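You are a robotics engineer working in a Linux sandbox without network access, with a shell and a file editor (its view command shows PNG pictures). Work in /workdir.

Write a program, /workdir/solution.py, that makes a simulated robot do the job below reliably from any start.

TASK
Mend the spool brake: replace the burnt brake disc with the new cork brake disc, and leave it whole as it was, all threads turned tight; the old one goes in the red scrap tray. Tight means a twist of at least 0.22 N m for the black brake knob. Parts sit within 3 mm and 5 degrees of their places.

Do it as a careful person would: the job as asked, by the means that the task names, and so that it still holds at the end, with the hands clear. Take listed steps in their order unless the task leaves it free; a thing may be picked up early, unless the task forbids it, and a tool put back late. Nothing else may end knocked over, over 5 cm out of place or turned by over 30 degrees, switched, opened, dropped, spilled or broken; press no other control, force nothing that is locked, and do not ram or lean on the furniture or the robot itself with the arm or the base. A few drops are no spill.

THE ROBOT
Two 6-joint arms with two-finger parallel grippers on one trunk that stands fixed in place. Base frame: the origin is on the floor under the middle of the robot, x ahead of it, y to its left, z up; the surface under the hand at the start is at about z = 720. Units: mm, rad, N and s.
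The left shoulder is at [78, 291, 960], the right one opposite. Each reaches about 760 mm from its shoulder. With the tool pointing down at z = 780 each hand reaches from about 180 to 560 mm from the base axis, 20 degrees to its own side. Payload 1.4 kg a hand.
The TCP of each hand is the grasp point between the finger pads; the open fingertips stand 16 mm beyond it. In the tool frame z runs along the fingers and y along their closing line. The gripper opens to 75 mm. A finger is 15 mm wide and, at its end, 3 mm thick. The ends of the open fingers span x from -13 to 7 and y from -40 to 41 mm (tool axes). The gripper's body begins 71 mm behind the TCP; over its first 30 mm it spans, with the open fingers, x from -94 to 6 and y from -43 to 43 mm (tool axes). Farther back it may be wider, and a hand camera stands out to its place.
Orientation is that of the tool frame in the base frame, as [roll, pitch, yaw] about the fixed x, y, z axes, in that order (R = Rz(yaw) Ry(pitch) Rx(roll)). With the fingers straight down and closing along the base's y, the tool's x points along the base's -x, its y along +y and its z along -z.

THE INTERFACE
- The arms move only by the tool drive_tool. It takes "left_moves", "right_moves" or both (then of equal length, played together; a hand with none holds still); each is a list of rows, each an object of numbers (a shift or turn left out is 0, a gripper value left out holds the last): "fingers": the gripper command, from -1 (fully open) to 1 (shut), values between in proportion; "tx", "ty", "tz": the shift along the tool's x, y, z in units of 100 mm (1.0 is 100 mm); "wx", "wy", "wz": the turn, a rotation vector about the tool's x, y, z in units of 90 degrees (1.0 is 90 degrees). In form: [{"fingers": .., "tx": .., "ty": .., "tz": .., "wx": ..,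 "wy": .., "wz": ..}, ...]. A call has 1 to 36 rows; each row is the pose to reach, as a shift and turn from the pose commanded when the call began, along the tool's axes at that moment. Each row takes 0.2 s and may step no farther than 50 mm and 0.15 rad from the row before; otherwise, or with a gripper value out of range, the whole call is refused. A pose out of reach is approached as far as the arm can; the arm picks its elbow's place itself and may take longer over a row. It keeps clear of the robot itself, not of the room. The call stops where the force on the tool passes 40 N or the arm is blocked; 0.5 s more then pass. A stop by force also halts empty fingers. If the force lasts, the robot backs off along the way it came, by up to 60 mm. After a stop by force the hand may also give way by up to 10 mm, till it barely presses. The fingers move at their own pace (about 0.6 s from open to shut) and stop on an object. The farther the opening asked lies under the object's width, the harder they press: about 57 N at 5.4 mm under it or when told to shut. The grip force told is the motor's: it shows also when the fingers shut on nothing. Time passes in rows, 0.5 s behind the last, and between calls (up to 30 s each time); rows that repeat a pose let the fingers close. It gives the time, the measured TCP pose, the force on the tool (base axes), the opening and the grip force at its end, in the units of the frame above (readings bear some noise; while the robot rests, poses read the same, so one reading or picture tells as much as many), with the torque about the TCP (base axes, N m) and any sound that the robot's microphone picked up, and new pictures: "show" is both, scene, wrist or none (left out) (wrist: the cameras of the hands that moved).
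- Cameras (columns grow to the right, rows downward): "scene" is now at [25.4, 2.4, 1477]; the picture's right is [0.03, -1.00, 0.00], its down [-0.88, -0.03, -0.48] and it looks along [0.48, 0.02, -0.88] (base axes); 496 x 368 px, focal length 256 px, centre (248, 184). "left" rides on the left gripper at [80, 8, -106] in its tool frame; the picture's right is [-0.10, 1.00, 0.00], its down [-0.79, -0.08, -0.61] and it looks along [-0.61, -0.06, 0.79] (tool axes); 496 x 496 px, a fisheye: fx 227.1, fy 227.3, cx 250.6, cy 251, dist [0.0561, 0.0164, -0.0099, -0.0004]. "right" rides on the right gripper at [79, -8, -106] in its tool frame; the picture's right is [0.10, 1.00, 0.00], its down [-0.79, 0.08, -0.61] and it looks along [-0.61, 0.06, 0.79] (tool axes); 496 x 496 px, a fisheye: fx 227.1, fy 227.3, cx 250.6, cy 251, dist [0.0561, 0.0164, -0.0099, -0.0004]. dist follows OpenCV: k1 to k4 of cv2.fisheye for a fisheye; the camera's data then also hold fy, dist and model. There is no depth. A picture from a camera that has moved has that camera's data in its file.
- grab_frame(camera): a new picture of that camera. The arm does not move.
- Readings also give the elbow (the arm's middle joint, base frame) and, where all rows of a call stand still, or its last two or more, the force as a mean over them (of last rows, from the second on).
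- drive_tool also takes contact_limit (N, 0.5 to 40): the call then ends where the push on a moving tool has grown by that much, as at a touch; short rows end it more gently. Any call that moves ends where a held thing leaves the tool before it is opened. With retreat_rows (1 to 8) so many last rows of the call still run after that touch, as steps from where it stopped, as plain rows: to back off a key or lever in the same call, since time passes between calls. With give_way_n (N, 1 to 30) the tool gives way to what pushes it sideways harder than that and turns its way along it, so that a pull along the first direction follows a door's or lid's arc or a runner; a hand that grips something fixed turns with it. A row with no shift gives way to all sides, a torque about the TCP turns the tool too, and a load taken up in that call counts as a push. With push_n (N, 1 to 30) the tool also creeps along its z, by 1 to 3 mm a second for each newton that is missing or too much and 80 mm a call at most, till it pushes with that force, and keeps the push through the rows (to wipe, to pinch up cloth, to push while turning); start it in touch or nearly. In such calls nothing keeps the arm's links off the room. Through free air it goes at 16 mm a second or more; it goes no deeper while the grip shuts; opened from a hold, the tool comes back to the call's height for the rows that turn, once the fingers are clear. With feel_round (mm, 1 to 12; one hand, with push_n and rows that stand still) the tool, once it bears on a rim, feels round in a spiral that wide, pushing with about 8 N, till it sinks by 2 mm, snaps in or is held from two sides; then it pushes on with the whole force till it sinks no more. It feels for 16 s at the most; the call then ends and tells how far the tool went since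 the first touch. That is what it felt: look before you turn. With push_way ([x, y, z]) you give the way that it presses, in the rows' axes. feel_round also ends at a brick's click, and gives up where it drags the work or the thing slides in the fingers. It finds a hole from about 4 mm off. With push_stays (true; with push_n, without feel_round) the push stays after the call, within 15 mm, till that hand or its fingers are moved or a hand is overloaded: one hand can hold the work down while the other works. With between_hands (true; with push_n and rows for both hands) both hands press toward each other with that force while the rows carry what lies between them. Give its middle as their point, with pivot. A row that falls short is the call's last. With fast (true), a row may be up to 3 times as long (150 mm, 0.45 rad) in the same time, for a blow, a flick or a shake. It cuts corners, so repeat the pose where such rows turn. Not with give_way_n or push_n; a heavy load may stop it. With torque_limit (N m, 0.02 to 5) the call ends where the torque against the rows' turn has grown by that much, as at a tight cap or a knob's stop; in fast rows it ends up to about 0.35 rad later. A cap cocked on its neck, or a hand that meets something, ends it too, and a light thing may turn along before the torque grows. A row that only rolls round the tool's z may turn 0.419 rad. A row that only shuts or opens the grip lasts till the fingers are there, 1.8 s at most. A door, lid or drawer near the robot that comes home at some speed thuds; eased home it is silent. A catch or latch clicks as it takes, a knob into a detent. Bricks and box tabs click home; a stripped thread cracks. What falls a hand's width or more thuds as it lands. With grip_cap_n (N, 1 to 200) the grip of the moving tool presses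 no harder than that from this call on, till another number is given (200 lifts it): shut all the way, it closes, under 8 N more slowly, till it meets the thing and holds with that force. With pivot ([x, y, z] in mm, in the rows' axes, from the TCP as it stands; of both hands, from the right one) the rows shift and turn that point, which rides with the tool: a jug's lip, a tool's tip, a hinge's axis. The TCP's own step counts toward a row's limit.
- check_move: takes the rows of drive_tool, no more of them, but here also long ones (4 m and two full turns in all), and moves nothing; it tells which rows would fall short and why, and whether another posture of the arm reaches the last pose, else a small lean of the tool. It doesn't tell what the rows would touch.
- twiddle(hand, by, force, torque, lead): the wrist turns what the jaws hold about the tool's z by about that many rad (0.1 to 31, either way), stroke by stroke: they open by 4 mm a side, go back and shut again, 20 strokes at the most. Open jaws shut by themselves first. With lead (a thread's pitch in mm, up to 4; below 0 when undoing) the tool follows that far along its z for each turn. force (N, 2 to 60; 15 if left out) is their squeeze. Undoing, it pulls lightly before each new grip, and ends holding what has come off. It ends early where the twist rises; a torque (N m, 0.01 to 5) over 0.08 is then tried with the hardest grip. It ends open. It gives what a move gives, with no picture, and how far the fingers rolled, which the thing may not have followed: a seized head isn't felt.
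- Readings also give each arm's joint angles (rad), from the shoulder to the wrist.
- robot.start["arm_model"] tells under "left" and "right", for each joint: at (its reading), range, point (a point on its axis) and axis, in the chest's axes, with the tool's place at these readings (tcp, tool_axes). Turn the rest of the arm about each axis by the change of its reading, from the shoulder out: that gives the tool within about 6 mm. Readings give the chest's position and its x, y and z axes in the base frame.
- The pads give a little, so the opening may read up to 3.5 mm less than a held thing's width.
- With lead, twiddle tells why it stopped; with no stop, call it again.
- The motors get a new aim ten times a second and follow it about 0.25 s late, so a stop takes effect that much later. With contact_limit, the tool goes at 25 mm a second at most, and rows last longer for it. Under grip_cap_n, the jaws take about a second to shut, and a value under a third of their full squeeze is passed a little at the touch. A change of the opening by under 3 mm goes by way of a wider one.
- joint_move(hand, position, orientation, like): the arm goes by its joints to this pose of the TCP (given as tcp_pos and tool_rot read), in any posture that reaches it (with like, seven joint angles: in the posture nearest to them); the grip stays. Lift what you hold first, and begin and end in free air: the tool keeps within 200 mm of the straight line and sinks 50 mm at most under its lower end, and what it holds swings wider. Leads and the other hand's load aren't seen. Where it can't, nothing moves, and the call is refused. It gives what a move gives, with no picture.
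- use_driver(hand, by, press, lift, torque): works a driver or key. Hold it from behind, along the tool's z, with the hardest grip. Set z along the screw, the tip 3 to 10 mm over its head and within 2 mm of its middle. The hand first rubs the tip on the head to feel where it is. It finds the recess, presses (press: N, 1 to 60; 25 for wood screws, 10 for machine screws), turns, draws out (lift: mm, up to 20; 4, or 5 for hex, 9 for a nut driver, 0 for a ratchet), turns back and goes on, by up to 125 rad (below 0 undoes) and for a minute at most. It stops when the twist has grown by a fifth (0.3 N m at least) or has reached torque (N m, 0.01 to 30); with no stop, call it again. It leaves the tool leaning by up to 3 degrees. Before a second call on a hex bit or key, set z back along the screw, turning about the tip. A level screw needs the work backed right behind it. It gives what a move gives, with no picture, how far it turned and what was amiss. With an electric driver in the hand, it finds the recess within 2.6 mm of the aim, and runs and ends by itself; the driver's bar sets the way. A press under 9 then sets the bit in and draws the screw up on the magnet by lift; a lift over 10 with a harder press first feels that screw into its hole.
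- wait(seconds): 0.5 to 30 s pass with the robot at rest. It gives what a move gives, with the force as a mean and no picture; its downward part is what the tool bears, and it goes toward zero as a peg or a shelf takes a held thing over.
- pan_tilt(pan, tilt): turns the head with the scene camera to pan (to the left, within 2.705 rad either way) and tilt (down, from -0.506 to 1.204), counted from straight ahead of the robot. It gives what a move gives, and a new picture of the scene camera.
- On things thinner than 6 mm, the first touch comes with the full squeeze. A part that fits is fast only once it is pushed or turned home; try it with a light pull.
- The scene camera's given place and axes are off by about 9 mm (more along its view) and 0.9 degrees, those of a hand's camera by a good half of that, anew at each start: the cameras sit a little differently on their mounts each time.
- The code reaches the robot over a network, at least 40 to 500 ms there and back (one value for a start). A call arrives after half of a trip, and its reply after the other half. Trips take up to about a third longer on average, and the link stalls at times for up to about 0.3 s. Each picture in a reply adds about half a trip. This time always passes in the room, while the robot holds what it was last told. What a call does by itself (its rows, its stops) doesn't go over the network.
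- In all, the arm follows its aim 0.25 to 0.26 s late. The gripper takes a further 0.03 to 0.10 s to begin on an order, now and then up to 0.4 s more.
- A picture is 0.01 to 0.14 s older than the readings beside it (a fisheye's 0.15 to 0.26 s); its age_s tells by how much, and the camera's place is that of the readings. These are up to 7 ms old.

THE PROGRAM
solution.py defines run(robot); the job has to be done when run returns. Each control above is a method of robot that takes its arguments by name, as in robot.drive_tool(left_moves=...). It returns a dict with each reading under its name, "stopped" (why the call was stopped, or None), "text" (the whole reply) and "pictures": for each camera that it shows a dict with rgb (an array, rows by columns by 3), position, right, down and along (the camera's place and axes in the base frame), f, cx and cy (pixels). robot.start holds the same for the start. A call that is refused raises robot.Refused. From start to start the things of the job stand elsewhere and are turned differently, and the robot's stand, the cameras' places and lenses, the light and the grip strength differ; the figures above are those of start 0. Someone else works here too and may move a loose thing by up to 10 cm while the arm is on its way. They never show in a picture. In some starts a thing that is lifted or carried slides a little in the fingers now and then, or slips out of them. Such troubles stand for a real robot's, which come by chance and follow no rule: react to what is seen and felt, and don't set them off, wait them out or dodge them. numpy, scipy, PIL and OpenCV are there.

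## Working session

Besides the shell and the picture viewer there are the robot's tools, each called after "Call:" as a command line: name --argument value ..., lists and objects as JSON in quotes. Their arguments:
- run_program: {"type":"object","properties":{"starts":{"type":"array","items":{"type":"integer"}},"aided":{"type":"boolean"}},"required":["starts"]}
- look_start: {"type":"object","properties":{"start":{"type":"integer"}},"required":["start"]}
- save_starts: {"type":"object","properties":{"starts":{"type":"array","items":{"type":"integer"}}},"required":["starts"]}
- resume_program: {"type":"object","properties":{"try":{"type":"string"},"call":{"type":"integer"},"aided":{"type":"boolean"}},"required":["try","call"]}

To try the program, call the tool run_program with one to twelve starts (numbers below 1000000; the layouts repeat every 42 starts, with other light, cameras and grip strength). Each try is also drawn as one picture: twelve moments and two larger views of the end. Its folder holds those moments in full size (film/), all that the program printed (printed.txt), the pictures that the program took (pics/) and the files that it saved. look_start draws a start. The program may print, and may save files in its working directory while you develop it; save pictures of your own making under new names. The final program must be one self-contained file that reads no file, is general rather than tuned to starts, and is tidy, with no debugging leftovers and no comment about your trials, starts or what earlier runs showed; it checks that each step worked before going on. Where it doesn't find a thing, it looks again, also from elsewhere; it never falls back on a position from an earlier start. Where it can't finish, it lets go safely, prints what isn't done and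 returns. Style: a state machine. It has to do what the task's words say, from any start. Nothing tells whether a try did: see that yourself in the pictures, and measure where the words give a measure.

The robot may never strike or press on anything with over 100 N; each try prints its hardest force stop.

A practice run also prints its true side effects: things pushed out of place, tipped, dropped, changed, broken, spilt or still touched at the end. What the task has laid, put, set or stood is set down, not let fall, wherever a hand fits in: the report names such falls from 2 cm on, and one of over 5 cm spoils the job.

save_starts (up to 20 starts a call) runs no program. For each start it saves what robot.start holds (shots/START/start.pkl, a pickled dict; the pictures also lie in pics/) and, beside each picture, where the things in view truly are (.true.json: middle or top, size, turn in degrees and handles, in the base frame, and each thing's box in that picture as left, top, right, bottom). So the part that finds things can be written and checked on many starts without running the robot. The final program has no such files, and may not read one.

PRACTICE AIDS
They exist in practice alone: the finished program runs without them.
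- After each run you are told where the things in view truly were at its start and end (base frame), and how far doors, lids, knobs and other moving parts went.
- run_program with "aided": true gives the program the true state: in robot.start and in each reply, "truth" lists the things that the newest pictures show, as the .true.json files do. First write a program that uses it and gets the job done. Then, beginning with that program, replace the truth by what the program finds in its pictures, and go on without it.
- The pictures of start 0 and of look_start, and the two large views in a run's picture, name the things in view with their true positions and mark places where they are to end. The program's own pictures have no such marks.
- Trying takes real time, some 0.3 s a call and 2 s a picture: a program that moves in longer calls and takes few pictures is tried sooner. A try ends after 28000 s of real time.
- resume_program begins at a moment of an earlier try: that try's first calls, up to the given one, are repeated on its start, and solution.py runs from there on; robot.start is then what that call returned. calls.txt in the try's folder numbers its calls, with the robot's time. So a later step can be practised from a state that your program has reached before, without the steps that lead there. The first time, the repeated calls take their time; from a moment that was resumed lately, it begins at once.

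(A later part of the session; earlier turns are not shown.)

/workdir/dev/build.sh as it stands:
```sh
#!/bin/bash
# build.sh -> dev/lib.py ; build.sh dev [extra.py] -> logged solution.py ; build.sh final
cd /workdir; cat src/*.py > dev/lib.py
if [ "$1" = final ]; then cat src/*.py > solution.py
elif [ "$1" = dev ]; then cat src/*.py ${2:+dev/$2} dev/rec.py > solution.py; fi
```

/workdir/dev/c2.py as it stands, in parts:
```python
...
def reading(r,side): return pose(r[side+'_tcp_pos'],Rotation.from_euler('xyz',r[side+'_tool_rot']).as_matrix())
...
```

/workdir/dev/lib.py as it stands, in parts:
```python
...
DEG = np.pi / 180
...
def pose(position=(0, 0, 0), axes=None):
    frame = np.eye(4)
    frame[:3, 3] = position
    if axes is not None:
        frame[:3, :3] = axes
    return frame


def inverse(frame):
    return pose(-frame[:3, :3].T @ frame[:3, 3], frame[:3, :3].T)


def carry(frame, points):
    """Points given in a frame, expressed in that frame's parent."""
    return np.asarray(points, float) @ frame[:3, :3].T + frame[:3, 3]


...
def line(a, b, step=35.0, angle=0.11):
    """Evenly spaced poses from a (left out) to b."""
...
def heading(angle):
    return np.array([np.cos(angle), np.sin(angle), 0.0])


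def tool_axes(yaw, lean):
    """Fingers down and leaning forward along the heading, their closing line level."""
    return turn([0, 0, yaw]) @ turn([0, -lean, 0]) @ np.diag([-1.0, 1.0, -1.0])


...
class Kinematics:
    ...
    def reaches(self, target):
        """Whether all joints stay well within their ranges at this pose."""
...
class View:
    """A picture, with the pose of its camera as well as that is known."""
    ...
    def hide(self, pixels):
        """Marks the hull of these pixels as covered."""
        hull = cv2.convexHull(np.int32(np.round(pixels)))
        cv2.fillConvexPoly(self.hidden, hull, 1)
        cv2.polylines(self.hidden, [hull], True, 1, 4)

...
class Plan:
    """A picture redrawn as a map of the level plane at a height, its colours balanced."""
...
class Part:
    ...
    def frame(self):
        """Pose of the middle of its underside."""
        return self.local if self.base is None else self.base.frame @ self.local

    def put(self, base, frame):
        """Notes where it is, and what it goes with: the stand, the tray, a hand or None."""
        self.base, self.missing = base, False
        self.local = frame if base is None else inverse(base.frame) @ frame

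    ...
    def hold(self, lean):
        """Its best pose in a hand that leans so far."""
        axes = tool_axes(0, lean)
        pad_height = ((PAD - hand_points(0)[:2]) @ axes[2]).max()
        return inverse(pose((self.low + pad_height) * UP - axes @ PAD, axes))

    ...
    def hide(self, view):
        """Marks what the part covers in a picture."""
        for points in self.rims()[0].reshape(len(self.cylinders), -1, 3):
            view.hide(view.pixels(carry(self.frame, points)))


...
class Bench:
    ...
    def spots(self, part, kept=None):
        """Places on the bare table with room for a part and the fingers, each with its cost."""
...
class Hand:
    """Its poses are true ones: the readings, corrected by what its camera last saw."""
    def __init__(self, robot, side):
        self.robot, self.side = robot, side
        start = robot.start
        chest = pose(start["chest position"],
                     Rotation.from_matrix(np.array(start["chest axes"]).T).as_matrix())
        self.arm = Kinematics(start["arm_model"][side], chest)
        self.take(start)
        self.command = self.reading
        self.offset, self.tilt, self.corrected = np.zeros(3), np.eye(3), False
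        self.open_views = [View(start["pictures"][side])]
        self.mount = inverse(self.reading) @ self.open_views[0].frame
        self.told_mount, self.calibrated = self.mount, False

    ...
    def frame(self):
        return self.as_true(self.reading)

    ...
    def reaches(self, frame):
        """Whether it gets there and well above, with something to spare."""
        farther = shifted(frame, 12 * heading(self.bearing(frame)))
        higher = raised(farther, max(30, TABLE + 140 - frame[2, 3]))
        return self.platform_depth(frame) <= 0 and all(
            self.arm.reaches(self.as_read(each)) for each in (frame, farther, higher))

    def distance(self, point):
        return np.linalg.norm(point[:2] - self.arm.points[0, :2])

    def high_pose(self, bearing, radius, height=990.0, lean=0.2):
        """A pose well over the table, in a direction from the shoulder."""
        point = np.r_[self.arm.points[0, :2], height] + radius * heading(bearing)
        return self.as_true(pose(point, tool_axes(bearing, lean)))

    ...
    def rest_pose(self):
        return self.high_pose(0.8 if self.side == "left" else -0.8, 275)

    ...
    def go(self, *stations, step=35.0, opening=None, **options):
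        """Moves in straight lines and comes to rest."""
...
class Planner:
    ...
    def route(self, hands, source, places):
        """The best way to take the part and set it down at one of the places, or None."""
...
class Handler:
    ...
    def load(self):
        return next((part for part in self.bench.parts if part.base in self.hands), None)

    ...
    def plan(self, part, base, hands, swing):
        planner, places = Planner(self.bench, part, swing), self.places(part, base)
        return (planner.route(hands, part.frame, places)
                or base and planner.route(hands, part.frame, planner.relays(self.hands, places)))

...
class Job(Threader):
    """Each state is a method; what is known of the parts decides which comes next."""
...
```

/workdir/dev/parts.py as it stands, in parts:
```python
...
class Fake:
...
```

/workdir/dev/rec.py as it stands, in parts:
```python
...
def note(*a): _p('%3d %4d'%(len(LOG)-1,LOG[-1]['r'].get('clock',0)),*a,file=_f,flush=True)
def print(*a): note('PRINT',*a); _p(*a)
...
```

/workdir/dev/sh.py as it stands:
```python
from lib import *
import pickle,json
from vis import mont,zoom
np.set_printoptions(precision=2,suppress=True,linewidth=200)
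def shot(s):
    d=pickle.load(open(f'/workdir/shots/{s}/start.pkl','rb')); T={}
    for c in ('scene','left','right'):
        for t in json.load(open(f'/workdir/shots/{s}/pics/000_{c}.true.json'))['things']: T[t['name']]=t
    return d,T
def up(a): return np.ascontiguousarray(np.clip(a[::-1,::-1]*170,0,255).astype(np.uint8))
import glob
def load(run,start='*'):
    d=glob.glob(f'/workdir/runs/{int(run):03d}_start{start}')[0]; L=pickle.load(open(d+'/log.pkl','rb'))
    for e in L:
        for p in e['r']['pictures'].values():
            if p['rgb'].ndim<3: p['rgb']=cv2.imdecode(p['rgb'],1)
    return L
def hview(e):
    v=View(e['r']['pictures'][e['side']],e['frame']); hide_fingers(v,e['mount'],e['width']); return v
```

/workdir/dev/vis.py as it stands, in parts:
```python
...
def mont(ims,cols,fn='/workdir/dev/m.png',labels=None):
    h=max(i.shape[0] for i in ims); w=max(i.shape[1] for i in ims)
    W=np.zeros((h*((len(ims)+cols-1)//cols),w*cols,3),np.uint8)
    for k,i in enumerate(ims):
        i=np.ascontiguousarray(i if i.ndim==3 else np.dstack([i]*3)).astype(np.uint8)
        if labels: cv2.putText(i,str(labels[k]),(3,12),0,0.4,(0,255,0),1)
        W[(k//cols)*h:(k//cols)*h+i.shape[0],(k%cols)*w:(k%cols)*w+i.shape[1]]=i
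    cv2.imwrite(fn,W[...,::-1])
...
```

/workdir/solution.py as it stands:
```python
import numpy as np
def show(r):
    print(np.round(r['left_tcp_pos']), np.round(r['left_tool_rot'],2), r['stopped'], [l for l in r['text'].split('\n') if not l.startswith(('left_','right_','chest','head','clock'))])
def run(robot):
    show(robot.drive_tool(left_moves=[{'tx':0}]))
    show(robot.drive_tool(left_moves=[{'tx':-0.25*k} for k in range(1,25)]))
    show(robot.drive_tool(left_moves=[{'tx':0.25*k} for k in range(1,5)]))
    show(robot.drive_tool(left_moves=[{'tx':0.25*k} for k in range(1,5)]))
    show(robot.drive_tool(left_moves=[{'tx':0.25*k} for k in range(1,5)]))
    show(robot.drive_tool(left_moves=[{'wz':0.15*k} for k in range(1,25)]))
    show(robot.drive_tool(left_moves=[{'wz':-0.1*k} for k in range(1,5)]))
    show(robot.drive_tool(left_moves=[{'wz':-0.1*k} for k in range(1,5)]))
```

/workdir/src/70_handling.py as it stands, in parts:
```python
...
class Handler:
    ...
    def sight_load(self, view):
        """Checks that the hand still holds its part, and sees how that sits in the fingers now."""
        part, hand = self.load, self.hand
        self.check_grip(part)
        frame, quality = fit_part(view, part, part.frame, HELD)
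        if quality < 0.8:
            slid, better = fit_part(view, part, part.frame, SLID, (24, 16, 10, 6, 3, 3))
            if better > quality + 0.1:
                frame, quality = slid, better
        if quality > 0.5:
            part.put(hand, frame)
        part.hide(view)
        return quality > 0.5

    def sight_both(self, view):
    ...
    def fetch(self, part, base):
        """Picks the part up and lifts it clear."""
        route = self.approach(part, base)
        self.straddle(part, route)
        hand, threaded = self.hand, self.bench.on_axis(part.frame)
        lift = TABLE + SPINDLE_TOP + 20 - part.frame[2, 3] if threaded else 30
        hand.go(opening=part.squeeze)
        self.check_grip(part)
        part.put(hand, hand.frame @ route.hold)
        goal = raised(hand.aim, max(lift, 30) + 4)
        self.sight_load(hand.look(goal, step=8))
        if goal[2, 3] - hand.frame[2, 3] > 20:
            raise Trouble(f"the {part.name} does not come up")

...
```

View /workdir/dev/m.png

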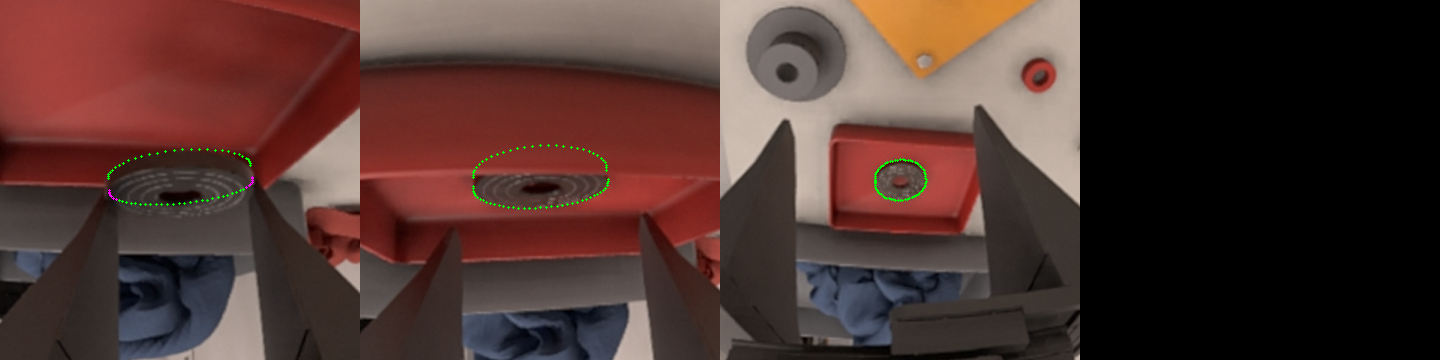

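```bash
cd /workdir && python3 - <<'E'
def sub(f,a,b):
    s=open(f).read(); assert s.count(a)==1,(f,a,s.count(a)); open(f,'w').write(s.replace(a,b))
f='src/70_handling.py'
sub(f,'''        if quality > 0.5:
            part.put(hand, frame)
        part.hide(view)
        return quality > 0.5
''','''        if quality > 0.65:
            part.put(hand, frame)
        part.hide(view)
        return quality > 0.45
''')
sub(f,'''        part.put(hand, hand.frame @ route.hold)
        goal''','''        between = carry(inverse(hand.frame), part.frame[:3, 3]) * [1, 0, 1]
        part.put(hand, hand.frame @ pose(between, route.hold[:3, :3]))
        goal''')
E
dev/build.sh dev && python3 -c "import solution" && rm -f out.txt
```

```text
(no output)
```

Call:
run_program --starts '[84,85,86,87,88,89,90,91]' --aided true

```text
start 84: the program ran to its end; ended at 674 s after 220 calls; force stops 0; side effects: none; picture: runs/017_start84/film.png
truly, at the start (base frame, mm): orange spindle stand middle [416.0, -6.0, 761.0], turned -130.0 degrees; new cork brake disc middle [339.0, 273.0, 745.0], turned -89.0 degrees; grey spool hub middle [416.0, -6.0, 762.0], turned -130.0 degrees; red spring bush middle [416.0, -6.0, 786.0], turned -130.0 degrees; black brake knob middle [416.0, -6.0, 804.0], turned -130.0 degrees; brake scrap top [429.0, -202.0, 724.0], turned -93.0 degrees; peg board middle [365.0, 231.0, 735.0], turned -89.0 degrees; red scrap tray middle [429.0, -202.0, 735.0], turned -93.0 degrees; folded blue t-shirt middle [377.0, 518.0, 749.0], turned -89.0 degrees; spool brake leaflet middle [680.0, -71.0, 853.0], turned -100.0 degrees
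truly, at the end (base frame, mm): orange spindle stand middle [414.0, -6.0, 761.0], turned -129.0 degrees; grey spool hub middle [414.0, -6.0, 762.0], turned -128.0 degrees; red spring bush middle [414.0, -6.0, 786.0], turned -131.0 degrees; black brake knob middle [414.0, -6.0, 804.0], turned -63.0 degrees; burnt brake disc middle [426.0, -196.0, 727.0], turned -154.0 degrees; brake scrap top [429.0, -193.0, 724.0], turned -93.0 degrees; blue work t-shirt middle [382.0, -442.0, 768.0]; folded blue t-shirt middle [377.0, 518.0, 749.0], turned -89.0 degrees; grey laundry tray middle [360.0, -450.0, 750.0], turned 180.0 degrees; folded blue t-shirt middle [382.0, 522.0, 729.0], turned -91.0 degrees; peg board middle [365.0, 231.0, 735.0], turned -89.0 degrees; red scrap tray middle [429.0, -193.0, 735.0], turned -93.0 degrees

start 85: the program ran to its end; ended at 565 s after 157 calls; force stops 0; side effects: none; picture: runs/017_start85/film.png
truly, at the start (base frame, mm): orange spindle stand middle [416.0, -15.0, 761.0], turned -98.0 degrees; new cork brake disc middle [432.0, 216.0, 745.0], turned -91.0 degrees; grey spool hub middle [416.0, -15.0, 762.0], turned -98.0 degrees; red spring bush middle [416.0, -15.0, 786.0], turned -98.0 degrees; black brake knob middle [416.0, -15.0, 804.0], turned -98.0 degrees; brake scrap top [421.0, -221.0, 724.0], turned -97.0 degrees; peg board middle [456.0, 172.0, 735.0], turned -91.0 degrees; red scrap tray middle [421.0, -221.0, 735.0], turned -97.0 degrees; blue work t-shirt middle [482.0, -442.0, 768.0]; grey laundry tray middle [460.0, -450.0, 750.0], turned 180.0 degrees
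truly, at the end (base frame, mm): orange spindle stand middle [416.0, -17.0, 761.0], turned -99.0 degrees; grey spool hub middle [417.0, -17.0, 762.0], turned -99.0 degrees; red spring bush middle [567.0, 12.0, 726.0], turned -86.0 degrees; black brake knob middle [585.0, -191.0, 732.0], turned -165.0 degrees; burnt brake disc middle [423.0, -225.0, 727.0], turned -124.0 degrees; brake scrap top [424.0, -229.0, 724.0], turned -97.0 degrees; blue work t-shirt middle [482.0, -442.0, 768.0]; folded blue t-shirt middle [477.0, 518.0, 749.0], turned -89.0 degrees; grey laundry tray middle [460.0, -450.0, 750.0], turned 180.0 degrees; folded blue t-shirt middle [482.0, 522.0, 729.0], turned -91.0 degrees; red scrap tray middle [424.0, -229.0, 735.0], turned -97.0 degrees
Gave up (no hand can take the bush there). Not done: fitting the bush, fitting the knob, tightening the knob

start 86: the program ran to its end; ended at 722 s after 223 calls; force stops 1, the hardest at 40 N; side effects: none; picture: runs/017_start86/film.png
truly, at the start (base frame, mm): orange spindle stand middle [418.0, -90.0, 761.0], turned -85.0 degrees; new cork brake disc middle [434.0, 151.0, 745.0], turned -91.0 degrees; grey spool hub middle [418.0, -90.0, 762.0], turned -85.0 degrees; red spring bush middle [418.0, -90.0, 786.0], turned -85.0 degrees; black brake knob middle [418.0, -90.0, 804.0], turned -85.0 degrees; brake scrap top [473.0, -280.0, 724.0], turned -58.0 degrees; red scrap tray middle [473.0, -280.0, 735.0], turned -58.0 degrees; peg board middle [458.0, 107.0, 735.0], turned -91.0 degrees; blue work t-shirt middle [482.0, -542.0, 768.0]; grey laundry tray middle [460.0, -550.0, 750.0], turned 180.0 degrees
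truly, at the end (base frame, mm): orange spindle stand middle [418.0, -90.0, 761.0], turned -85.0 degrees; new cork brake disc middle [418.0, -90.0, 741.0], turned -119.0 degrees; grey spool hub middle [418.0, -90.0, 762.0], turned -84.0 degrees; red spring bush middle [417.0, -90.0, 786.0], turned -85.0 degrees; black brake knob middle [418.0, -90.0, 804.0], turned -17.0 degrees; burnt brake disc middle [480.0, -276.0, 727.0], turned -113.0 degrees; brake scrap top [478.0, -272.0, 724.0], turned -59.0 degrees; blue work t-shirt middle [482.0, -542.0, 768.0]; grey laundry tray middle [460.0, -550.0, 750.0], turned 180.0 degrees; folded blue t-shirt middle [477.0, 418.0, 749.0], turned -89.0 degrees; folded blue t-shirt middle [482.0, 422.0, 729.0], turned -91.0 degrees; red scrap tray middle [478.0, -272.0, 735.0], turned -59.0 degrees

start 87: the program ran to its end; ended at 447 s after 122 calls; force stops 0; side effects: none; picture: runs/017_start87/film.png
truly, at the start (base frame, mm): orange spindle stand middle [480.0, -98.0, 761.0], turned -52.0 degrees; new cork brake disc middle [452.0, 181.0, 745.0], turned -93.0 degrees; grey spool hub middle [480.0, -98.0, 762.0], turned -52.0 degrees; black brake knob middle [480.0, -98.0, 804.0], turned -52.0 degrees; brake scrap top [467.0, -321.0, 724.0], turned -79.0 degrees; red scrap tray middle [467.0, -321.0, 735.0], turned -79.0 degrees; peg board middle [475.0, 137.0, 735.0], turned -93.0 degrees; blue work t-shirt middle [532.0, -542.0, 768.0]
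truly, at the end (base frame, mm): orange spindle stand middle [480.0, -98.0, 761.0], turned -52.0 degrees; new cork brake disc middle [452.0, 181.0, 745.0], turned -93.0 degrees; grey spool hub middle [377.0, -195.0, 738.0], turned -59.0 degrees; red spring bush middle [586.0, -191.0, 726.0], turned -66.0 degrees; black brake knob middle [374.0, -11.0, 732.0], turned -90.0 degrees; burnt brake disc middle [468.0, -316.0, 727.0], turned -80.0 degrees; brake scrap top [470.0, -312.0, 724.0], turned -79.0 degrees; blue work t-shirt middle [532.0, -542.0, 768.0]; grey laundry tray middle [510.0, -550.0, 750.0], turned 180.0 degrees; folded blue t-shirt middle [527.0, 417.0, 749.0], turned -89.0 degrees; red scrap tray middle [470.0, -312.0, 735.0], turned -79.0 degrees; folded blue t-shirt middle [532.0, 422.0, 729.0], turned -91.0 degrees
Gave up (no hand can take the cork disc there). Not done: fitting the cork disc, fitting the hub, fitting the bush, fitting the knob, tightening the knob

start 88: the program ran to its end; ended at 770 s after 222 calls; force stops 0; side effects: none; picture: runs/017_start88/film.png
truly, at the start (base frame, mm): orange spindle stand middle [467.0, -103.0, 761.0], turned -91.0 degrees; new cork brake disc middle [371.0, 197.0, 745.0], turned -95.0 degrees; grey spool hub middle [467.0, -103.0, 762.0], turned -91.0 degrees; red spring bush middle [467.0, -103.0, 786.0], turned -91.0 degrees; black brake knob middle [467.0, -103.0, 804.0], turned -91.0 degrees; brake scrap top [418.0, -284.0, 724.0], turned -82.0 degrees; peg board middle [393.0, 152.0, 735.0], turned -95.0 degrees; red scrap tray middle [418.0, -284.0, 735.0], turned -82.0 degrees; blue work t-shirt middle [383.0, -492.0, 768.0]; grey laundry tray middle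 [360.0, -500.0, 750.0], turned 180.0 degrees; spool brake leaflet middle [683.0, 41.0, 853.0], turned -82.0 degrees
truly, at the end (base frame, mm): orange spindle stand middle [466.0, -102.0, 761.0], turned -91.0 degrees; new cork brake disc middle [466.0, -102.0, 741.0], turned -126.0 degrees; grey spool hub middle [466.0, -103.0, 762.0], turned -91.0 degrees; red spring bush middle [466.0, -102.0, 786.0], turned -92.0 degrees; black brake knob middle [466.0, -102.0, 804.0], turned -35.0 degrees; burnt brake disc middle [420.0, -293.0, 727.0], turned -115.0 degrees; brake scrap top [420.0, -293.0, 724.0], turned -82.0 degrees; blue work t-shirt middle [383.0, -492.0, 768.0]; folded blue t-shirt middle [376.0, 468.0, 749.0], turned -89.0 degrees; grey laundry tray middle [360.0, -500.0, 750.0], turned 180.0 degrees; folded blue t-shirt middle [382.0, 472.0, 729.0], turned -91.0 degrees; red scrap tray middle [420.0, -293.0, 735.0], turned -82.0 degrees; peg board middle [393.0, 152.0, 735.0], turned -95.0 degrees

start 89: the program ran to its end; ended at 699 s after 221 calls; force stops 0; side effects: none; picture: runs/017_start89/film.png
truly, at the start (base frame, mm): orange spindle stand middle [402.0, -81.0, 761.0], turned -52.0 degrees; new cork brake disc middle [355.0, 175.0, 745.0], turned -91.0 degrees; grey spool hub middle [402.0, -81.0, 762.0], turned -52.0 degrees; red spring bush middle [402.0, -81.0, 786.0], turned -52.0 degrees; black brake knob middle [402.0, -81.0, 804.0], turned -52.0 degrees; brake scrap top [520.0, -312.0, 724.0], turned -74.0 degrees; peg board middle [379.0, 131.0, 735.0], turned -91.0 degrees; red scrap tray middle [520.0, -312.0, 735.0], turned -74.0 degrees; blue work t-shirt middle [432.0, -542.0, 768.0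]; folded blue t-shirt middle [427.0, 418.0, 749.0], turned -89.0 degrees; grey laundry tray middle [410.0, -550.0, 750.0], turned 180.0 degrees; folded blue t-shirt middle [432.0, 422.0, 729.0], turned -91.0 degrees
truly, at the end (base frame, mm): orange spindle stand middle [402.0, -82.0, 761.0], turned -52.0 degrees; new cork brake disc middle [402.0, -82.0, 741.0], turned -118.0 degrees; grey spool hub middle [402.0, -82.0, 762.0], turned -52.0 degrees; red spring bush middle [401.0, -82.0, 786.0], turned -52.0 degrees; black brake knob middle [402.0, -82.0, 804.0], turned -5.0 degrees; burnt brake disc middle [530.0, -311.0, 727.0], turned -87.0 degrees; brake scrap top [525.0, -305.0, 724.0], turned -74.0 degrees; blue work t-shirt middle [432.0, -542.0, 768.0]; grey laundry tray middle [410.0, -550.0, 750.0], turned 180.0 degrees; folded blue t-shirt middle [427.0, 418.0, 749.0], turned -89.0 degrees; folded blue t-shirt middle [432.0, 422.0, 729.0], turned -91.0 degrees; red scrap tray middle [525.0, -305.0, 735.0], turned -74.0 degrees

start 90: the program ran to its end; ended at 727 s after 224 calls; force stops 0; side effects: none; picture: runs/017_start90/film.png
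truly, at the start (base frame, mm): orange spindle stand middle [455.0, -86.0, 761.0], turned -109.0 degrees; new cork brake disc middle [409.0, 225.0, 745.0], turned -86.0 degrees; grey spool hub middle [455.0, -86.0, 762.0], turned -109.0 degrees; red spring bush middle [455.0, -86.0, 786.0], turned -109.0 degrees; black brake knob middle [455.0, -86.0, 804.0], turned -109.0 degrees; brake scrap top [464.0, -272.0, 724.0], turned -91.0 degrees; red scrap tray middle [464.0, -272.0, 735.0], turned -91.0 degrees; peg board middle [437.0, 183.0, 735.0], turned -86.0 degrees; blue work t-shirt middle [432.0, -492.0, 768.0]; grey laundry tray middle [410.0, -500.0, 750.0], turned 180.0 degrees
truly, at the end (base frame, mm): orange spindle stand middle [455.0, -86.0, 761.0], turned -109.0 degrees; new cork brake disc middle [455.0, -86.0, 741.0], turned -122.0 degrees; grey spool hub middle [455.0, -86.0, 762.0], turned -122.0 degrees; red spring bush middle [455.0, -86.0, 786.0], turned -109.0 degrees; black brake knob middle [455.0, -86.0, 804.0], turned -42.0 degrees; burnt brake disc middle [464.0, -266.0, 727.0], turned -133.0 degrees; brake scrap top [464.0, -263.0, 724.0], turned -91.0 degrees; blue work t-shirt middle [432.0, -492.0, 768.0]; folded blue t-shirt middle [427.0, 468.0, 749.0], turned -89.0 degrees; grey laundry tray middle [410.0, -500.0, 750.0], turned 180.0 degrees; folded blue t-shirt middle [432.0, 472.0, 729.0], turned -91.0 degrees; red scrap tray middle [464.0, -263.0, 735.0], turned -91.0 degrees; peg board middle [436.0, 183.0, 735.0], turned -86.0 degrees

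start 91: the program ran to its end; ended at 732 s after 219 calls; force stops 0; side effects: none; picture: runs/017_start91/film.png
truly, at the start (base frame, mm): orange spindle stand middle [349.0, -138.0, 761.0], turned -49.0 degrees; new cork brake disc middle [300.0, 122.0, 745.0], turned -88.0 degrees; grey spool hub middle [349.0, -138.0, 762.0], turned -49.0 degrees; red spring bush middle [349.0, -138.0, 786.0], turned -49.0 degrees; black brake knob middle [349.0, -138.0, 804.0], turned -49.0 degrees; brake scrap top [291.0, -396.0, 724.0], turned -92.0 degrees; peg board middle [326.0, 80.0, 735.0], turned -88.0 degrees; red scrap tray middle [291.0, -396.0, 735.0], turned -92.0 degrees; spool brake leaflet middle [615.0, -123.0, 853.0], turned -82.0 degrees; blue work t-shirt middle [333.0, -592.0, 768.0]; grey laundry tray middle [310.0, -600.0, 750.0], turned 180.0 degrees; folded blue t-shirt middle [326.0, 368.0, 749.0], turned -89.0 degrees; folded blue t-shirt middle [332.0, 372.0, 729.0], turned -91.0 degrees
truly, at the end (base frame, mm): orange spindle stand middle [348.0, -139.0, 761.0], turned -49.0 degrees; new cork brake disc middle [348.0, -139.0, 741.0], turned -117.0 degrees; grey spool hub middle [348.0, -139.0, 762.0], turned -49.0 degrees; red spring bush middle [348.0, -138.0, 786.0], turned -47.0 degrees; black brake knob middle [348.0, -139.0, 804.0], turned 18.0 degrees; burnt brake disc middle [292.0, -391.0, 727.0], turned -96.0 degrees; brake scrap top [295.0, -390.0, 724.0], turned -93.0 degrees; blue work t-shirt middle [333.0, -592.0, 768.0]; grey laundry tray middle [310.0, -600.0, 750.0], turned 180.0 degrees; folded blue t-shirt middle [326.0, 368.0, 749.0], turned -89.0 degrees; red scrap tray middle [295.0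, -390.0, 735.0], turned -93.0 degrees; folded blue t-shirt middle [332.0, 372.0, 729.0], turned -91.0 degrees; red towel middle [599.0, -632.0, 735.0]
```

```bash
cd /workdir; for d in runs/017*; do echo == $d; grep -h "TROUBLE\|stopped\|wrench\|seated knob\|text:\|PRINT" $d/out.txt | cut -c1-170 | awk '!s[substr($0,10,60)]++' | head -12; done
```

```text
== runs/017_start84
213  660    stopped: stopped in row 5 (left hand): the torque grew by the amount asked; the commanded pose is now the measured one
217  664   wrench True [ 17. -29.  44.]
219  667   seated knob True q0.74 TRUE [0, 0, 72] t0 y-63
== runs/017_start85
134  469 TROUBLE no hand can take the bush there
157  565 PRINT Gave up (no hand can take the bush there). Not done: fitting the bush, fitting the knob, tightening the knob
== runs/017_start86
 66  257    stopped: stopped in row 1 (right hand): the force on the tool passed its limit at 40 N (the readings are from after the stop); the commanded pose is now the m
 66  257 TROUBLE stopped in row 1 (right hand): the force on the tool passed its limit at 40 N (the readings are from after the stop); the commanded pose is now the measu
216  708    stopped: stopped in row 4 (right hand): the torque grew by the amount asked; the commanded pose is now the measured one
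220  713   wrench True [ 6. 22. 46.]
222  716   seated knob True q0.74 TRUE [0, 0, 72] t0 y-17
== runs/017_start87
 99  353 TROUBLE no hand can take the cork disc there
122  447 PRINT Gave up (no hand can take the cork disc there). Not done: fitting the cork disc, fitting the hub, fitting the bush, fitting the knob, tightening the knob
== runs/017_start88
216  756    stopped: stopped in row 5 (right hand): the torque grew by the amount asked; the commanded pose is now the measured one
219  760   wrench True [-18.  12.  40.]
221  764   seated knob True q0.75 TRUE [0, 0, 72] t0 y-35
== runs/017_start89
214  685    stopped: stopped in row 6 (right hand): the torque grew by the amount asked; the commanded pose is now the measured one
218  690   wrench True [21.  9. 46.]
220  693   seated knob True q0.78 TRUE [0, 0, 72] t0 y-5
== runs/017_start90
 63  249    stopped: stopped in row 13 (right hand): the held thing left the tool; the commanded pose is now the measured one
 63  249    text: heard: thud
 63  249 TROUBLE stopped in row 13 (right hand): the held thing left the tool; the commanded pose is now the measured one
216  711    stopped: stopped in row 6 (right hand): the torque grew by the amount asked; the commanded pose is now the measured one
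221  717   wrench True [27.  1. 46.]
223  720   seated knob True q0.71 TRUE [0, 0, 72] t0 y-42
== runs/017_start91
212  717    stopped: stopped in row 6 (right hand): the torque grew by the amount asked; the commanded pose is now the measured one
216  723   wrench True [35. 29. 43.]
218  726   seated knob True q0.77 TRUE [0, 0, 72] t0 y18
```

```bash
cd /workdir && echo 85; grep "bush" runs/017_start85/out.txt | cut -c1-190 | head -14; echo 87; grep -v "home\|load" runs/017_start87/out.txt | sed -n 1,40p | cut -c1-190; echo 86; awk '$1>=60 && $1<=72' runs/017_start86/out.txt | cut -c1-190; echo 90;  awk '$1>=58 && $1<=76' runs/017_start90/out.txt | cut -c1-190; ls runs/017_start84
```

```text
85
 67  266 STATE park_bush
 69  280  route bush left lean 35.0 cost 16 veer 0 to [558.  20.] off [-10.    8.2   2.4] [-2.1  0.5  1.9] mount True
 73  291    load bush q0.35 w 30.4 [ 8.9  0.  22.7] 35.0 at [-2.   2.7 97.1] TRUE [-2, 2, 97] t1 y-99
 74  296    load bush q0.35 w 30.4 [ 8.9  0.  22.7] 35.0 at [143.7  29.9  50.1] TRUE [143, 27, 50] t1 y-87
 77  303   let go bush TRUE [151, 29, 0] t0 y-86
 77  303    part bush q1.00 [152.6  29.6  -0.3] slant 0.6 TRUE [151, 29, 0] t0 y-86
132  456 STATE fit_bush
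134  469    part bush q1.00 [152.1  26.4  -2.1] slant 1.2 TRUE [151, 29, 0] t0 y-86
134  469 TROUBLE no hand can take the bush there
136  485 STATE fit_bush
136  485 TROUBLE no hand can take the bush there
138  492 STATE fit_bush
138  492 TROUBLE no hand can take the bush there
140  501 STATE fit_bush
87
  0    0 STATE survey
  3    7 STATE search
  5   18 STATE unscrew_knob
  7   30  route knob right lean 13.0 cost 7 veer 0 to [362.   4.] off [-13.7  12.4   2.9] [-0.6  1.8 -3.1] mount True
 63  255   lifts True F [ 0.9  0.1 -0.9]
 64  256 STATE park_knob
 68  268   let go knob TRUE [-106, 87, 0] t0 y-90
 68  268    part knob q0.91 [-108.2   86.4    0.3] slant 1.8 TRUE [-106, 87, 0] t0 y-90
 68  268 STATE park_bush
 69  273  route bush right lean 25.0 cost 11 veer 0 to [ 574. -180.] off [-14.9  10.9   0.1] [-0.2  2.  -3.2] mount True
 79  299   let go bush TRUE [106, -93, 0] t0 y-66
 79  299    part bush q1.00 [107.8 -98.3   0.9] slant 0.8 TRUE [106, -93, 0] t0 y-66
 79  299 STATE park_hub
 80  303  route hub right lean 13.0 cost 9 veer 0 to [ 366. -180.] off [-13.8  10.9   1.9] [-0.5  1.7 -3.3] mount True
 90  328   let go hub TRUE [-103, -97, 0] t0 y-59
 90  328    part hub q1.00 [-102.5  -99.2   -0.9] slant 0.3 TRUE [-103, -97, 0] t0 y-59
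 90  328 STATE scrap_burnt_disc
 91  331  route burnt disc right lean 13.0 cost 1 veer 0 to [ 460.9 -305.1] off [-13.7  10.    2.3] [-0.3  1.5 -3.4] mount True
 96  346   tray True [ 456.7 -312.6]
 99  353   let go burnt disc TRUE [-12, -218, 4] t0 y-80
 99  353    part burnt disc q0.98 [ -11.  -226.3    4.1] slant 1.8 TRUE [-12, -218, 4] t0 y-80
 99  353 STATE fit_cork_disc
 99  353 TROUBLE no hand can take the cork disc there
101  362 STATE fit_cork_disc
101  362 TROUBLE no hand can take the cork disc there
103  370 STATE fit_cork_disc
103  370 TROUBLE no hand can take the cork disc there
105  378 STATE fit_cork_disc
105  378 TROUBLE no hand can take the cork disc there
107  387 STATE fit_cork_disc
107  387 TROUBLE no hand can take the cork disc there
109  396 STATE fit_cork_disc
109  396 TROUBLE no hand can take the cork disc there
111  405 STATE fit_cork_disc
111  405 TROUBLE no hand can take the cork disc there
113  414 STATE fit_cork_disc
113  414 TROUBLE no hand can take the cork disc there
115  423 STATE fit_cork_disc
115  423 TROUBLE no hand can take the cork disc there
117  431 STATE fit_cork_disc
86
 62  246   lifts True F [ 2.   0.9 -1.9]
 63  247    load knob q0.79 w 41.8 [ 3.9  0.3 23.6] 12.1 at [-3.5 -2.3 98.4] TRUE [-4, -2, 97] t0 y-73
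 63  247 STATE park_knob
 64  253    load knob q0.88 w 41.8 [ 3.6  0.4 23.8] 12.0 at [ -91.5 -129.4   49.4] TRUE [-97, -128, 50] t0 y-132
 66  257    stopped: stopped in row 1 (right hand): the force on the tool passed its limit at 40 N (the readings are from after the stop); the commanded pose is now the me
 66  257 TROUBLE stopped in row 1 (right hand): the force on the tool passed its limit at 40 N (the readings are from after the stop); the commanded pose is now the measured one
 68  261 STATE search
 69  262 STATE park_bush
 70  268  route bush right lean 13.0 cost 11 veer 0 to [ 314. -332.] off [-14.6  -8.1   4.4] [ 0.3 -1.5  3.3] mount True
90
 61  243   lifts True F [-0.5  0.3 -1.4]
 62  244    load knob q0.84 w 42.1 [ 2.1  0.6 22.3] 11.8 at [-1.5  1.9 97.7] TRUE [-1, 2, 97] t1 y-102
 62  244 STATE park_knob
 63  249    stopped: stopped in row 13 (right hand): the held thing left the tool; the commanded pose is now the measured one
 63  249    text: heard: thud
 63  249 TROUBLE stopped in row 13 (right hand): the held thing left the tool; the commanded pose is now the measured one
 65  253 STATE search
 66  255 STATE park_bush
 67  259  route bush right lean 13.0 cost 10 veer 0 to [ 298. -248.] off [-12.7   2.9   1.7] [-1.3 -0.2  0.4] mount True
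 69  264   home miss [-2.1 -0.7 -1.4] F [0.6 0.1 0.5] lag [-1.8 -2.  -4.6]
 71  269   home miss [-1.1  0.7 -0.6] F [-1.   0.3  0.5] lag [-1.5 -0.8 -3.8]
 73  273    load bush q1.00 w 30.1 [ 2.9  0.3 23. ] 13.7 at [-2.5 -2.4 96.4] TRUE [-4, -2, 97] t1 y-109
 74  277    load bush q0.90 w 30.1 [ 2.6  0.3 23.3] 14.0 at [-144.9 -172.2   47.8] TRUE [-149, -169, 50] t1 y-127
calls.txt
film
film.png
log.pkl
out.txt
pics
printed.txt
snap.pkl
solution.py
```

```bash
cd /workdir && cat dev/c5.py; cat > dev/d5.py <<'E'
from parts import *
d,T=shot(0); h=Hand(Fake(d),'left'); print(np.array(d['arm_model']['left']['range']), h.arm.points)
def span(lean,z,veer=0):
    ok=[r for r in range(100,800,4) if h.arm.reaches(pose(np.r_[h.arm.points[0,:2],z]+r*heading(-.6),tool_axes(-.6+veer*DEG,lean*DEG)))]
    return (min(ok),max(ok)) if ok else None
for el in (0.8,0.5,0.3):
    h.arm.limits[2,0]=el; print('elbow',el)
    for lean in (0,13,25,30,35,40): print(' ',lean,[span(lean,z) for z in (735,760,800,830,860)])
E
cd dev && python3 d5.py
```

```text
from parts import *
import time,sys
def d(r):
    if r is None: return 'NONE'
    lean=np.arcsin(inverse(r.hold)[0,2])/DEG
    bl=r.hand.is_blind(grasp(r.take.frame,r.take.yaw,r.hold),r.take.frame[:3,3]-[28,0,0])
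    return '%s%d c%.0f v%d>v%d%s'%(r.hand.side[0],round(lean),r.cost,round((r.take.yaw-r.hand.bearing(r.take.frame))/DEG),round((r.give.yaw-r.hand.bearing(r.give.frame))/DEG),' BLIND' if bl else '')
def setup(s):
    st,T=shot(s); J=Job(Fake(st)); B=J.bench; v=View(st['pictures']['scene'])
    P=lambda n:pose(np.r_[T[n]['centre'][:2],720] if 'centre' in T[n] else None,turn(T[n]['yaw']*DEG*UP))
    B.stand.frame=P('orange spindle stand'); B.tray.frame=P('red scrap tray'); B.board.frame=P('peg board')
    if T['peg board']['size'][0]>T['peg board']['size'][1]: B.board.frame=B.board.frame@pose(axes=turn(90*DEG*UP))
    B.plan=Plan(v,MIDDLE,560,TABLE,4.0); B.bare=B.plan.points[...,0]>185; B.clutter=~np.ones_like(B.bare)
    for n,t in T.items():
        if 'centre' in t and 'size' in t and t['centre'][2]<800 and not any(k in n for k in ('spindle','brake d','hub','bush','knob','scrap','peg b')):
            l=carry(inverse(P(n)),B.plan.points); m=(np.abs(l[...,:2])<np.array(t['size'][:2])/2).all(-1); B.bare&=~m
            if t['size'][2]>8: B.clutter|=m
    for p in B.parts[:4]: p.put(B.stand,B.seat(p))
    B.cork.put(None,pose(np.array(T['new cork brake disc']['centre'])-3*UP))
    return J,T
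def one(s):
    J,T=setup(s); B=J.bench; o=[]
    for p,base in ((B.knob,None),(B.bush,None),(B.hub,None),(B.burnt,B.tray),(B.cork,B.stand),(B.hub,B.stand),(B.bush,B.stand),(B.knob,B.stand)):
        for leg in range(2):
            r=J.plan(p,base,J.hands,J.swing(p)); o.append(p.name[:2]+' '+d(r))
            if r is None: break
            done=base is None or base.beyond(r.give.frame[:3,3])<0
            p.put(base if done else None,r.give.frame)
            if done: break
    return '%2d (%d,%d) '%(s,*B.stand.frame[:2,3])+' | '.join(o)
if __name__=='__main__':
    from multiprocessing import Pool
    t=time.time()
    for l in Pool(4).map(one,range(42)): print(l)
    print(time.time()-t)
[[-2.58  3.02]
 [-1.54  2.06]
 [ 0.    0.  ]
 [ 0.03  3.05]
 [-1.54  1.54]
 [ 0.03  3.11]
 [-2.06  2.06]] [[  60.12  300.08  919.1 ]
 [  77.82  290.77  960.  ]
 [ 120.91  268.35 1219.5 ]
 [ 340.86  153.66 1265.4 ]
 [ 376.05  135.35 1191.5 ]
 [ 341.06  153.36 1156.1 ]]
elbow 0.8
  0 [(100, 468), (100, 468), (100, 464), (100, 456), (100, 448)]
  13 [(132, 524), (124, 524), (100, 520), (100, 512), (100, 504)]
  25 [(184, 576), (176, 576), (148, 568), (100, 564), (100, 556)]
  30 [(204, 596), (200, 596), (176, 592), (100, 584), (100, 580)]
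  35 [(224, 616), (220, 616), (204, 612), (164, 608), (100, 600)]
  40 [(240, 636), (240, 636), (228, 632), (200, 628), (116, 624)]
elbow 0.5
  0 [(100, 484), (100, 484), (100, 480), (100, 472), (100, 468)]
  13 [(132, 540), (124, 540), (100, 536), (100, 528), (100, 520)]
  25 [(184, 592), (176, 592), (148, 584), (100, 580), (100, 572)]
  30 [(204, 612), (200, 612), (176, 608), (100, 604), (100, 596)]
  35 [(224, 632), (220, 632), (204, 628), (164, 624), (100, 616)]
  40 [(240, 652), (240, 652), (228, 648), (200, 644), (116, 640)]
elbow 0.3
  0 [(100, 488), (100, 488), (100, 484), (100, 476), (100, 468)]
  13 [(132, 544), (124, 544), (100, 540), (100, 532), (100, 524)]
  25 [(184, 596), (176, 596), (148, 592), (100, 584), (100, 576)]
  30 [(204, 616), (200, 616), (176, 612), (100, 608), (100, 600)]
  35 [(224, 636), (220, 636), (204, 632), (164, 628), (100, 620)]
  40 [(240, 656), (240, 656), (228, 652), (200, 648), (116, 644)]
```

```bash
cd /workdir && head -c 1500 dev/kin.py; echo; grep -n "elbow\|ELBOW" dev/[abce]*.py dev/oldlib.py | cut -c1-200 | head; for r in 004 005 006 007 008; do head -c 600 runs/${r}_start0/printed.txt; echo ---; done
```

```text
from base import *
J=[0,1,3,4,5,6]
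class Kin:
    def __init__(s,m,chest):
        s.at=np.array(m['at'])[J]; s.pt=np.array(m['point'])[J]+chest; s.ax=np.array(m['axis'])[J]; s.ax/=np.linalg.norm(s.ax,axis=1)[:,None]
        s.tcp=np.array(m['tcp'])+chest; s.R=Rot.from_matrix(np.array(m['tool_axes']).T).as_matrix(); s.rng=np.array(m['range'])[J]
    def fk(s,q,jac=False):
        R=np.eye(3);t=np.zeros(3);A=[];P=[]
        for i in range(6):
            A.append(R@s.ax[i]);P.append(R@s.pt[i]+t)
            Ri=rv(s.ax[i]*(q[i]-s.at[i])); t=t+R@(s.pt[i]-Ri@s.pt[i]); R=R@Ri
        p=R@s.tcp+t
        if jac: return p,R@s.R,np.array([np.r_[np.cross(a,p-b),a] for a,b in zip(A,P)]).T
        return p,R@s.R
    def ik(s,p,R,q):
        q=np.array(q,float)
        for i in range(30):
            a,B,Jm=s.fk(q,True); e=np.r_[p-a,logR(R@B.T)]
            d=np.linalg.solve(Jm,e); q+=d*min(1,0.3/np.abs(d).max())
            if np.abs(d).max()<1e-7:break
        return q

dev/oldlib.py:82:    LEAST_ELBOW = 0.80
dev/oldlib.py:116:                return angles if inside and angles[2] > self.LEAST_ELBOW else None
dict_keys(['stopped', 'text', 'clock', 'left_tcp_pos', 'left_tool_rot', 'left_ft_force', 'left_moment', 'left_width', 'left_grip_force', 'left_joint angles', 'left_elbow', 'right_tcp_pos', 'right_tool_rot', 'right_ft_force', 'right_moment', 'right_width', 'right_grip_force', 'right_joint angles', 'right_elbow', 'chest position', 'chest axes', 'head pan, tilt', 'truth', 'pictures', 'arm_model'])
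[{'name': 'orange spindle stand', 'centre': [416.0, -6.0, 761.0], 'size': [140.0, 140.0, 81.0], 'yaw': -130.0, 'tilt': 0, 'foot_top_z': [720.0, 801.0]}, {'name': 'new cork brake disc', 'centre': [339.0,---
{'stopped': None, 'text': "right hand would fall short: row 1, 2 (row 1: the arm can't take that pose from this posture; short by 218.0 mm and 0.0 rad; another posture of the arm reaches the last pose)", 'right hand would fall short': "row 1, 2 (row 1: the arm can't take that pose from this posture; short by 218.0 mm and 0.0 rad; another posture of the arm reaches the last pose)", 'truth': [{'name': 'orange spindle stand', 'centre': [416.0, -6.0, 761.0], 'size': [140.0, 140.0, 81.0], 'yaw': -130.0, 'tilt': 0, 'foot_top_z': [720.0, 801.0]}, {'name': 'new cork brake disc', 'centre': [339.0, 273.---
mount [  78.7  -10.6 -110.8] 0.868421052631579
[-6.   3.4  5.1] [ 2.6 -2.1 -4. ]
  servo [-0.8 -6.9 -2.5] [-0.5  2.3 -0.7] [-7.   6.2  3.6]
  servo [7.9 1.5 3.1] [ 1.1 -0.2 -0.7] [-9.8  2.1  0.1]
  servo [ 8.4  1.1 -0.4] [ 1.   0.2 -1. ] [-11.4   2.5  -0.6]
  servo [10.6  2.9 -3. ] [ 0.8 -0.1 -1.4] [-11.7   1.9  -0.4]
down None tip [ 0.8  2.1 87.4] w 59.9 F [0.1 0.  1.3] M [-6.  2.  1.]
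shut None tip [ 1.6  1.3 86.1] w 41.3 F [-3.9 -1.2  3.7] M [ 17. -64.   1.]
([416.0, -6.0, 804.0], -131.0, 0)
 [('stopped', None), ('clock', 82.8), ('fingers rolled', -1.676), ('strokes', 5)]
tw None tip [-0.4 ---
---
---
```

```bash
cd /workdir && cat > dev/x_reach.py <<'E'

def run(robot):
    J=Job(robot); h=J.hands[0]
    J.hands[1].go(J.hands[1].rest_pose()); 
    for lean,z in ((25,880),(10,840)):
        h.go(h.high_pose(-0.2,330,950,lean*DEG),h.high_pose(-0.2,450,z,lean*DEG))
        for r in range(490,640,15):
            st=h.run([(f,None) for f in line(h.command,h.high_pose(-0.2,r,z,lean*DEG))]+[(h.high_pose(-0.2,r,z,lean*DEG),None)])
            note(lean,r,'%.0f'%h.distance(h.reading[:3,3]),h.reading[2,3],h.reply['left_joint angles'],st,h.force)
            if st: break
E
dev/build.sh dev x_reach.py
```

```text
(no output)
```

Call:
run_program --starts '[85]' --aided true

```text
start 85: the program ran to its end; ended at 23 s after 14 calls; force stops 0; side effects: none; picture: runs/018_start85/film.png
truly, at the start (base frame, mm): orange spindle stand middle [416.0, -15.0, 761.0], turned -98.0 degrees; new cork brake disc middle [432.0, 216.0, 745.0], turned -91.0 degrees; grey spool hub middle [416.0, -15.0, 762.0], turned -98.0 degrees; red spring bush middle [416.0, -15.0, 786.0], turned -98.0 degrees; black brake knob middle [416.0, -15.0, 804.0], turned -98.0 degrees; brake scrap top [421.0, -221.0, 724.0], turned -97.0 degrees; peg board middle [456.0, 172.0, 735.0], turned -91.0 degrees; red scrap tray middle [421.0, -221.0, 735.0], turned -97.0 degrees; blue work t-shirt middle [482.0, -442.0, 768.0]; grey laundry tray middle [460.0, -450.0, 750.0], turned 180.0 degrees
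truly, at the end (base frame, mm): orange spindle stand middle [416.0, -15.0, 761.0], turned -98.0 degrees; new cork brake disc middle [432.0, 216.0, 745.0], turned -91.0 degrees; grey spool hub middle [416.0, -15.0, 762.0], turned -98.0 degrees; red spring bush middle [416.0, -15.0, 786.0], turned -98.0 degrees; black brake knob middle [416.0, -15.0, 804.0], turned -98.0 degrees; brake scrap top [421.0, -221.0, 724.0], turned -97.0 degrees; peg board middle [456.0, 172.0, 735.0], turned -91.0 degrees; spool brake leaflet middle [768.0, -49.0, 853.0], turned -83.0 degrees; blue work t-shirt middle [482.0, -442.0, 768.0]; grey laundry tray middle [460.0, -450.0, 750.0], turned 180.0 degrees; folded blue t-shirt middle [477.0, 518.0, 749.0], turned -89.0 degrees; yellow tray middle [785.0, 450.0, 735.0], turned 180.0 degrees; folded blue t-shirt middle [482.0, 522.0, 729.0], turned -91.0 degrees; red scrap tray middle [421.0, -221.0, 735.0], turned -97.0 degrees
```

```bash
cd /workdir && cat runs/018*/out.txt | cut -c1-220
```

```text
  3    7 25 490 490 881.9 [0.201, 0.653, 0.0, 1.365, 0.684, 1.578, 0.002] None [-2.1  0.9 -0.6]
  4    8 25 505 504 881.2 [0.201, 0.716, 0.0, 1.264, 0.724, 1.578, 0.002] None [-2.2  1.1 -0.4]
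  5   10 25 520 519 881.1 [0.201, 0.782, 0.0, 1.148, 0.771, 1.578, 0.002] None [-3.9  0.4 -0.4]
  6   11 25 535 533 883.1 [0.201, 0.855, 0.0, 1.012, 0.834, 1.578, 0.002] None [-3.9  0.6 -1.1]
  7   12 25 550 549 882.5 [0.202, 0.949, 0.0, 0.84, 0.913, 1.578, 0.002] None [-2.2  0.5  0.1]
  8   13 25 565 565 882.4 [0.202, 1.072, 0.0, 0.611, 1.019, 1.578, 0.002] None [-4.3  0.  -1.5]
  9   14    text: left hand out of reach, approached as far as the arm can: row 1 (row 1: the arm can't take that pose from this posture; short by 7.0 mm and 0.0 rad)
  9   14 25 580 574 883.2 [0.201, 1.229, 0.0, 0.298, 1.169, 1.578, 0.002] the arm fell short [-3.3 -0.2  0.3]
 11   19 10 490 487 838.3 [0.197, 0.979, 0.0, 0.93, 1.063, 1.566, -0.005] None [-2.7  1.1  0.6]
 12   20 10 505 502 838.9 [0.199, 1.08, 0.0, 0.735, 1.155, 1.567, -0.003] None [-3.6  0.7  1. ]
 13   22 10 520 521 843.8 [0.199, 1.272, 0.0, 0.337, 1.346, 1.567, -0.003] None [2.  0.  0.1]
 14   22    text: left hand out of reach, approached as far as the arm can: row 1 (row 1: the arm can't take that pose from this posture; short by 15.0 mm and 0.0 rad)
 14   22 10 535 520 843.2 [0.199, 1.272, 0.0, 0.339, 1.346, 1.566, -0.003] the arm fell short [1.1 1.  0.8]
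 14   22 END
```

```bash
cd /workdir && cat > dev/d6.py <<'E'
from parts import *
import sys
def restore(run,s,at=None):
    L=load(run,s); S=pickle.load(open(glob.glob(f'/workdir/runs/{int(run):03d}_start{s}')[0]+'/snap.pkl','rb'))
    k=max(i for i in S if at is None or i<=at); d=S[k]; J=Job(Fake(L[0]['r'])); B=J.bench
    sc=[e for e in L if e['call']=='pan_tilt'][-1]; v=View(sc['r']['pictures']['scene']); B.plan=Plan(v,MIDDLE,560,TABLE,4.0); n=B.plan.seen.size
    B.bare=np.unpackbits(d['bare'])[:n].reshape(B.plan.seen.shape)>0; B.clutter=np.unpackbits(d['clutter'])[:n].reshape(B.plan.seen.shape)>0
    for sl,f in zip((B.stand,B.tray,B.board),d['slabs']): sl.frame=f
    for h,x in zip(J.hands,d['hands']):
        for a,b in x.items(): setattr(h,a,b if b.ndim else b.item())
    look=lambda n:None if n is None else J.hands[n=='right'] if n in('left','right') else getattr(B,n)
    for p,(b,l,m) in zip(B.parts,d['parts']): p.base,p.local,p.missing=look(b),l,m
    J.hand=look(d['hand']); J.surveyed=True
    return J,L
def chart(J,part=None):
    B=J.bench; im=np.clip(B.plan.rgb*170,0,255).astype(np.uint8); im[B.bare,1]=np.minimum(255,im[B.bare,1].astype(int)+40); im=cv2.resize(im,None,fx=2,fy=2)
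    px=lambda p:tuple(int(x) for x in ((np.array(p[:2])-B.plan.points[0,0,:2])/2)[::-1])
    for p in B.parts: cv2.circle(im,px(p.frame[:3,3]),int(p.radius/2),(0,0,255),1)
    for h in J.hands:
        for r in (500,600): cv2.circle(im,px(h.arm.points[0]),r//2,(255,0,255),1)
    for c,f in B.spots(part or B.bush): cv2.circle(im,px(f[:3,3]),2,(255,255,0),-1)
    return np.ascontiguousarray(im[::-1,::-1][60:440,30:530])
if __name__=='__main__':
    mont([chart(restore(17,85,67)[0]),chart(restore(17,87,99)[0]),chart(restore(17,86,69)[0])],3)
E
cd dev && python3 d6.py
```

```text
(no output)
```

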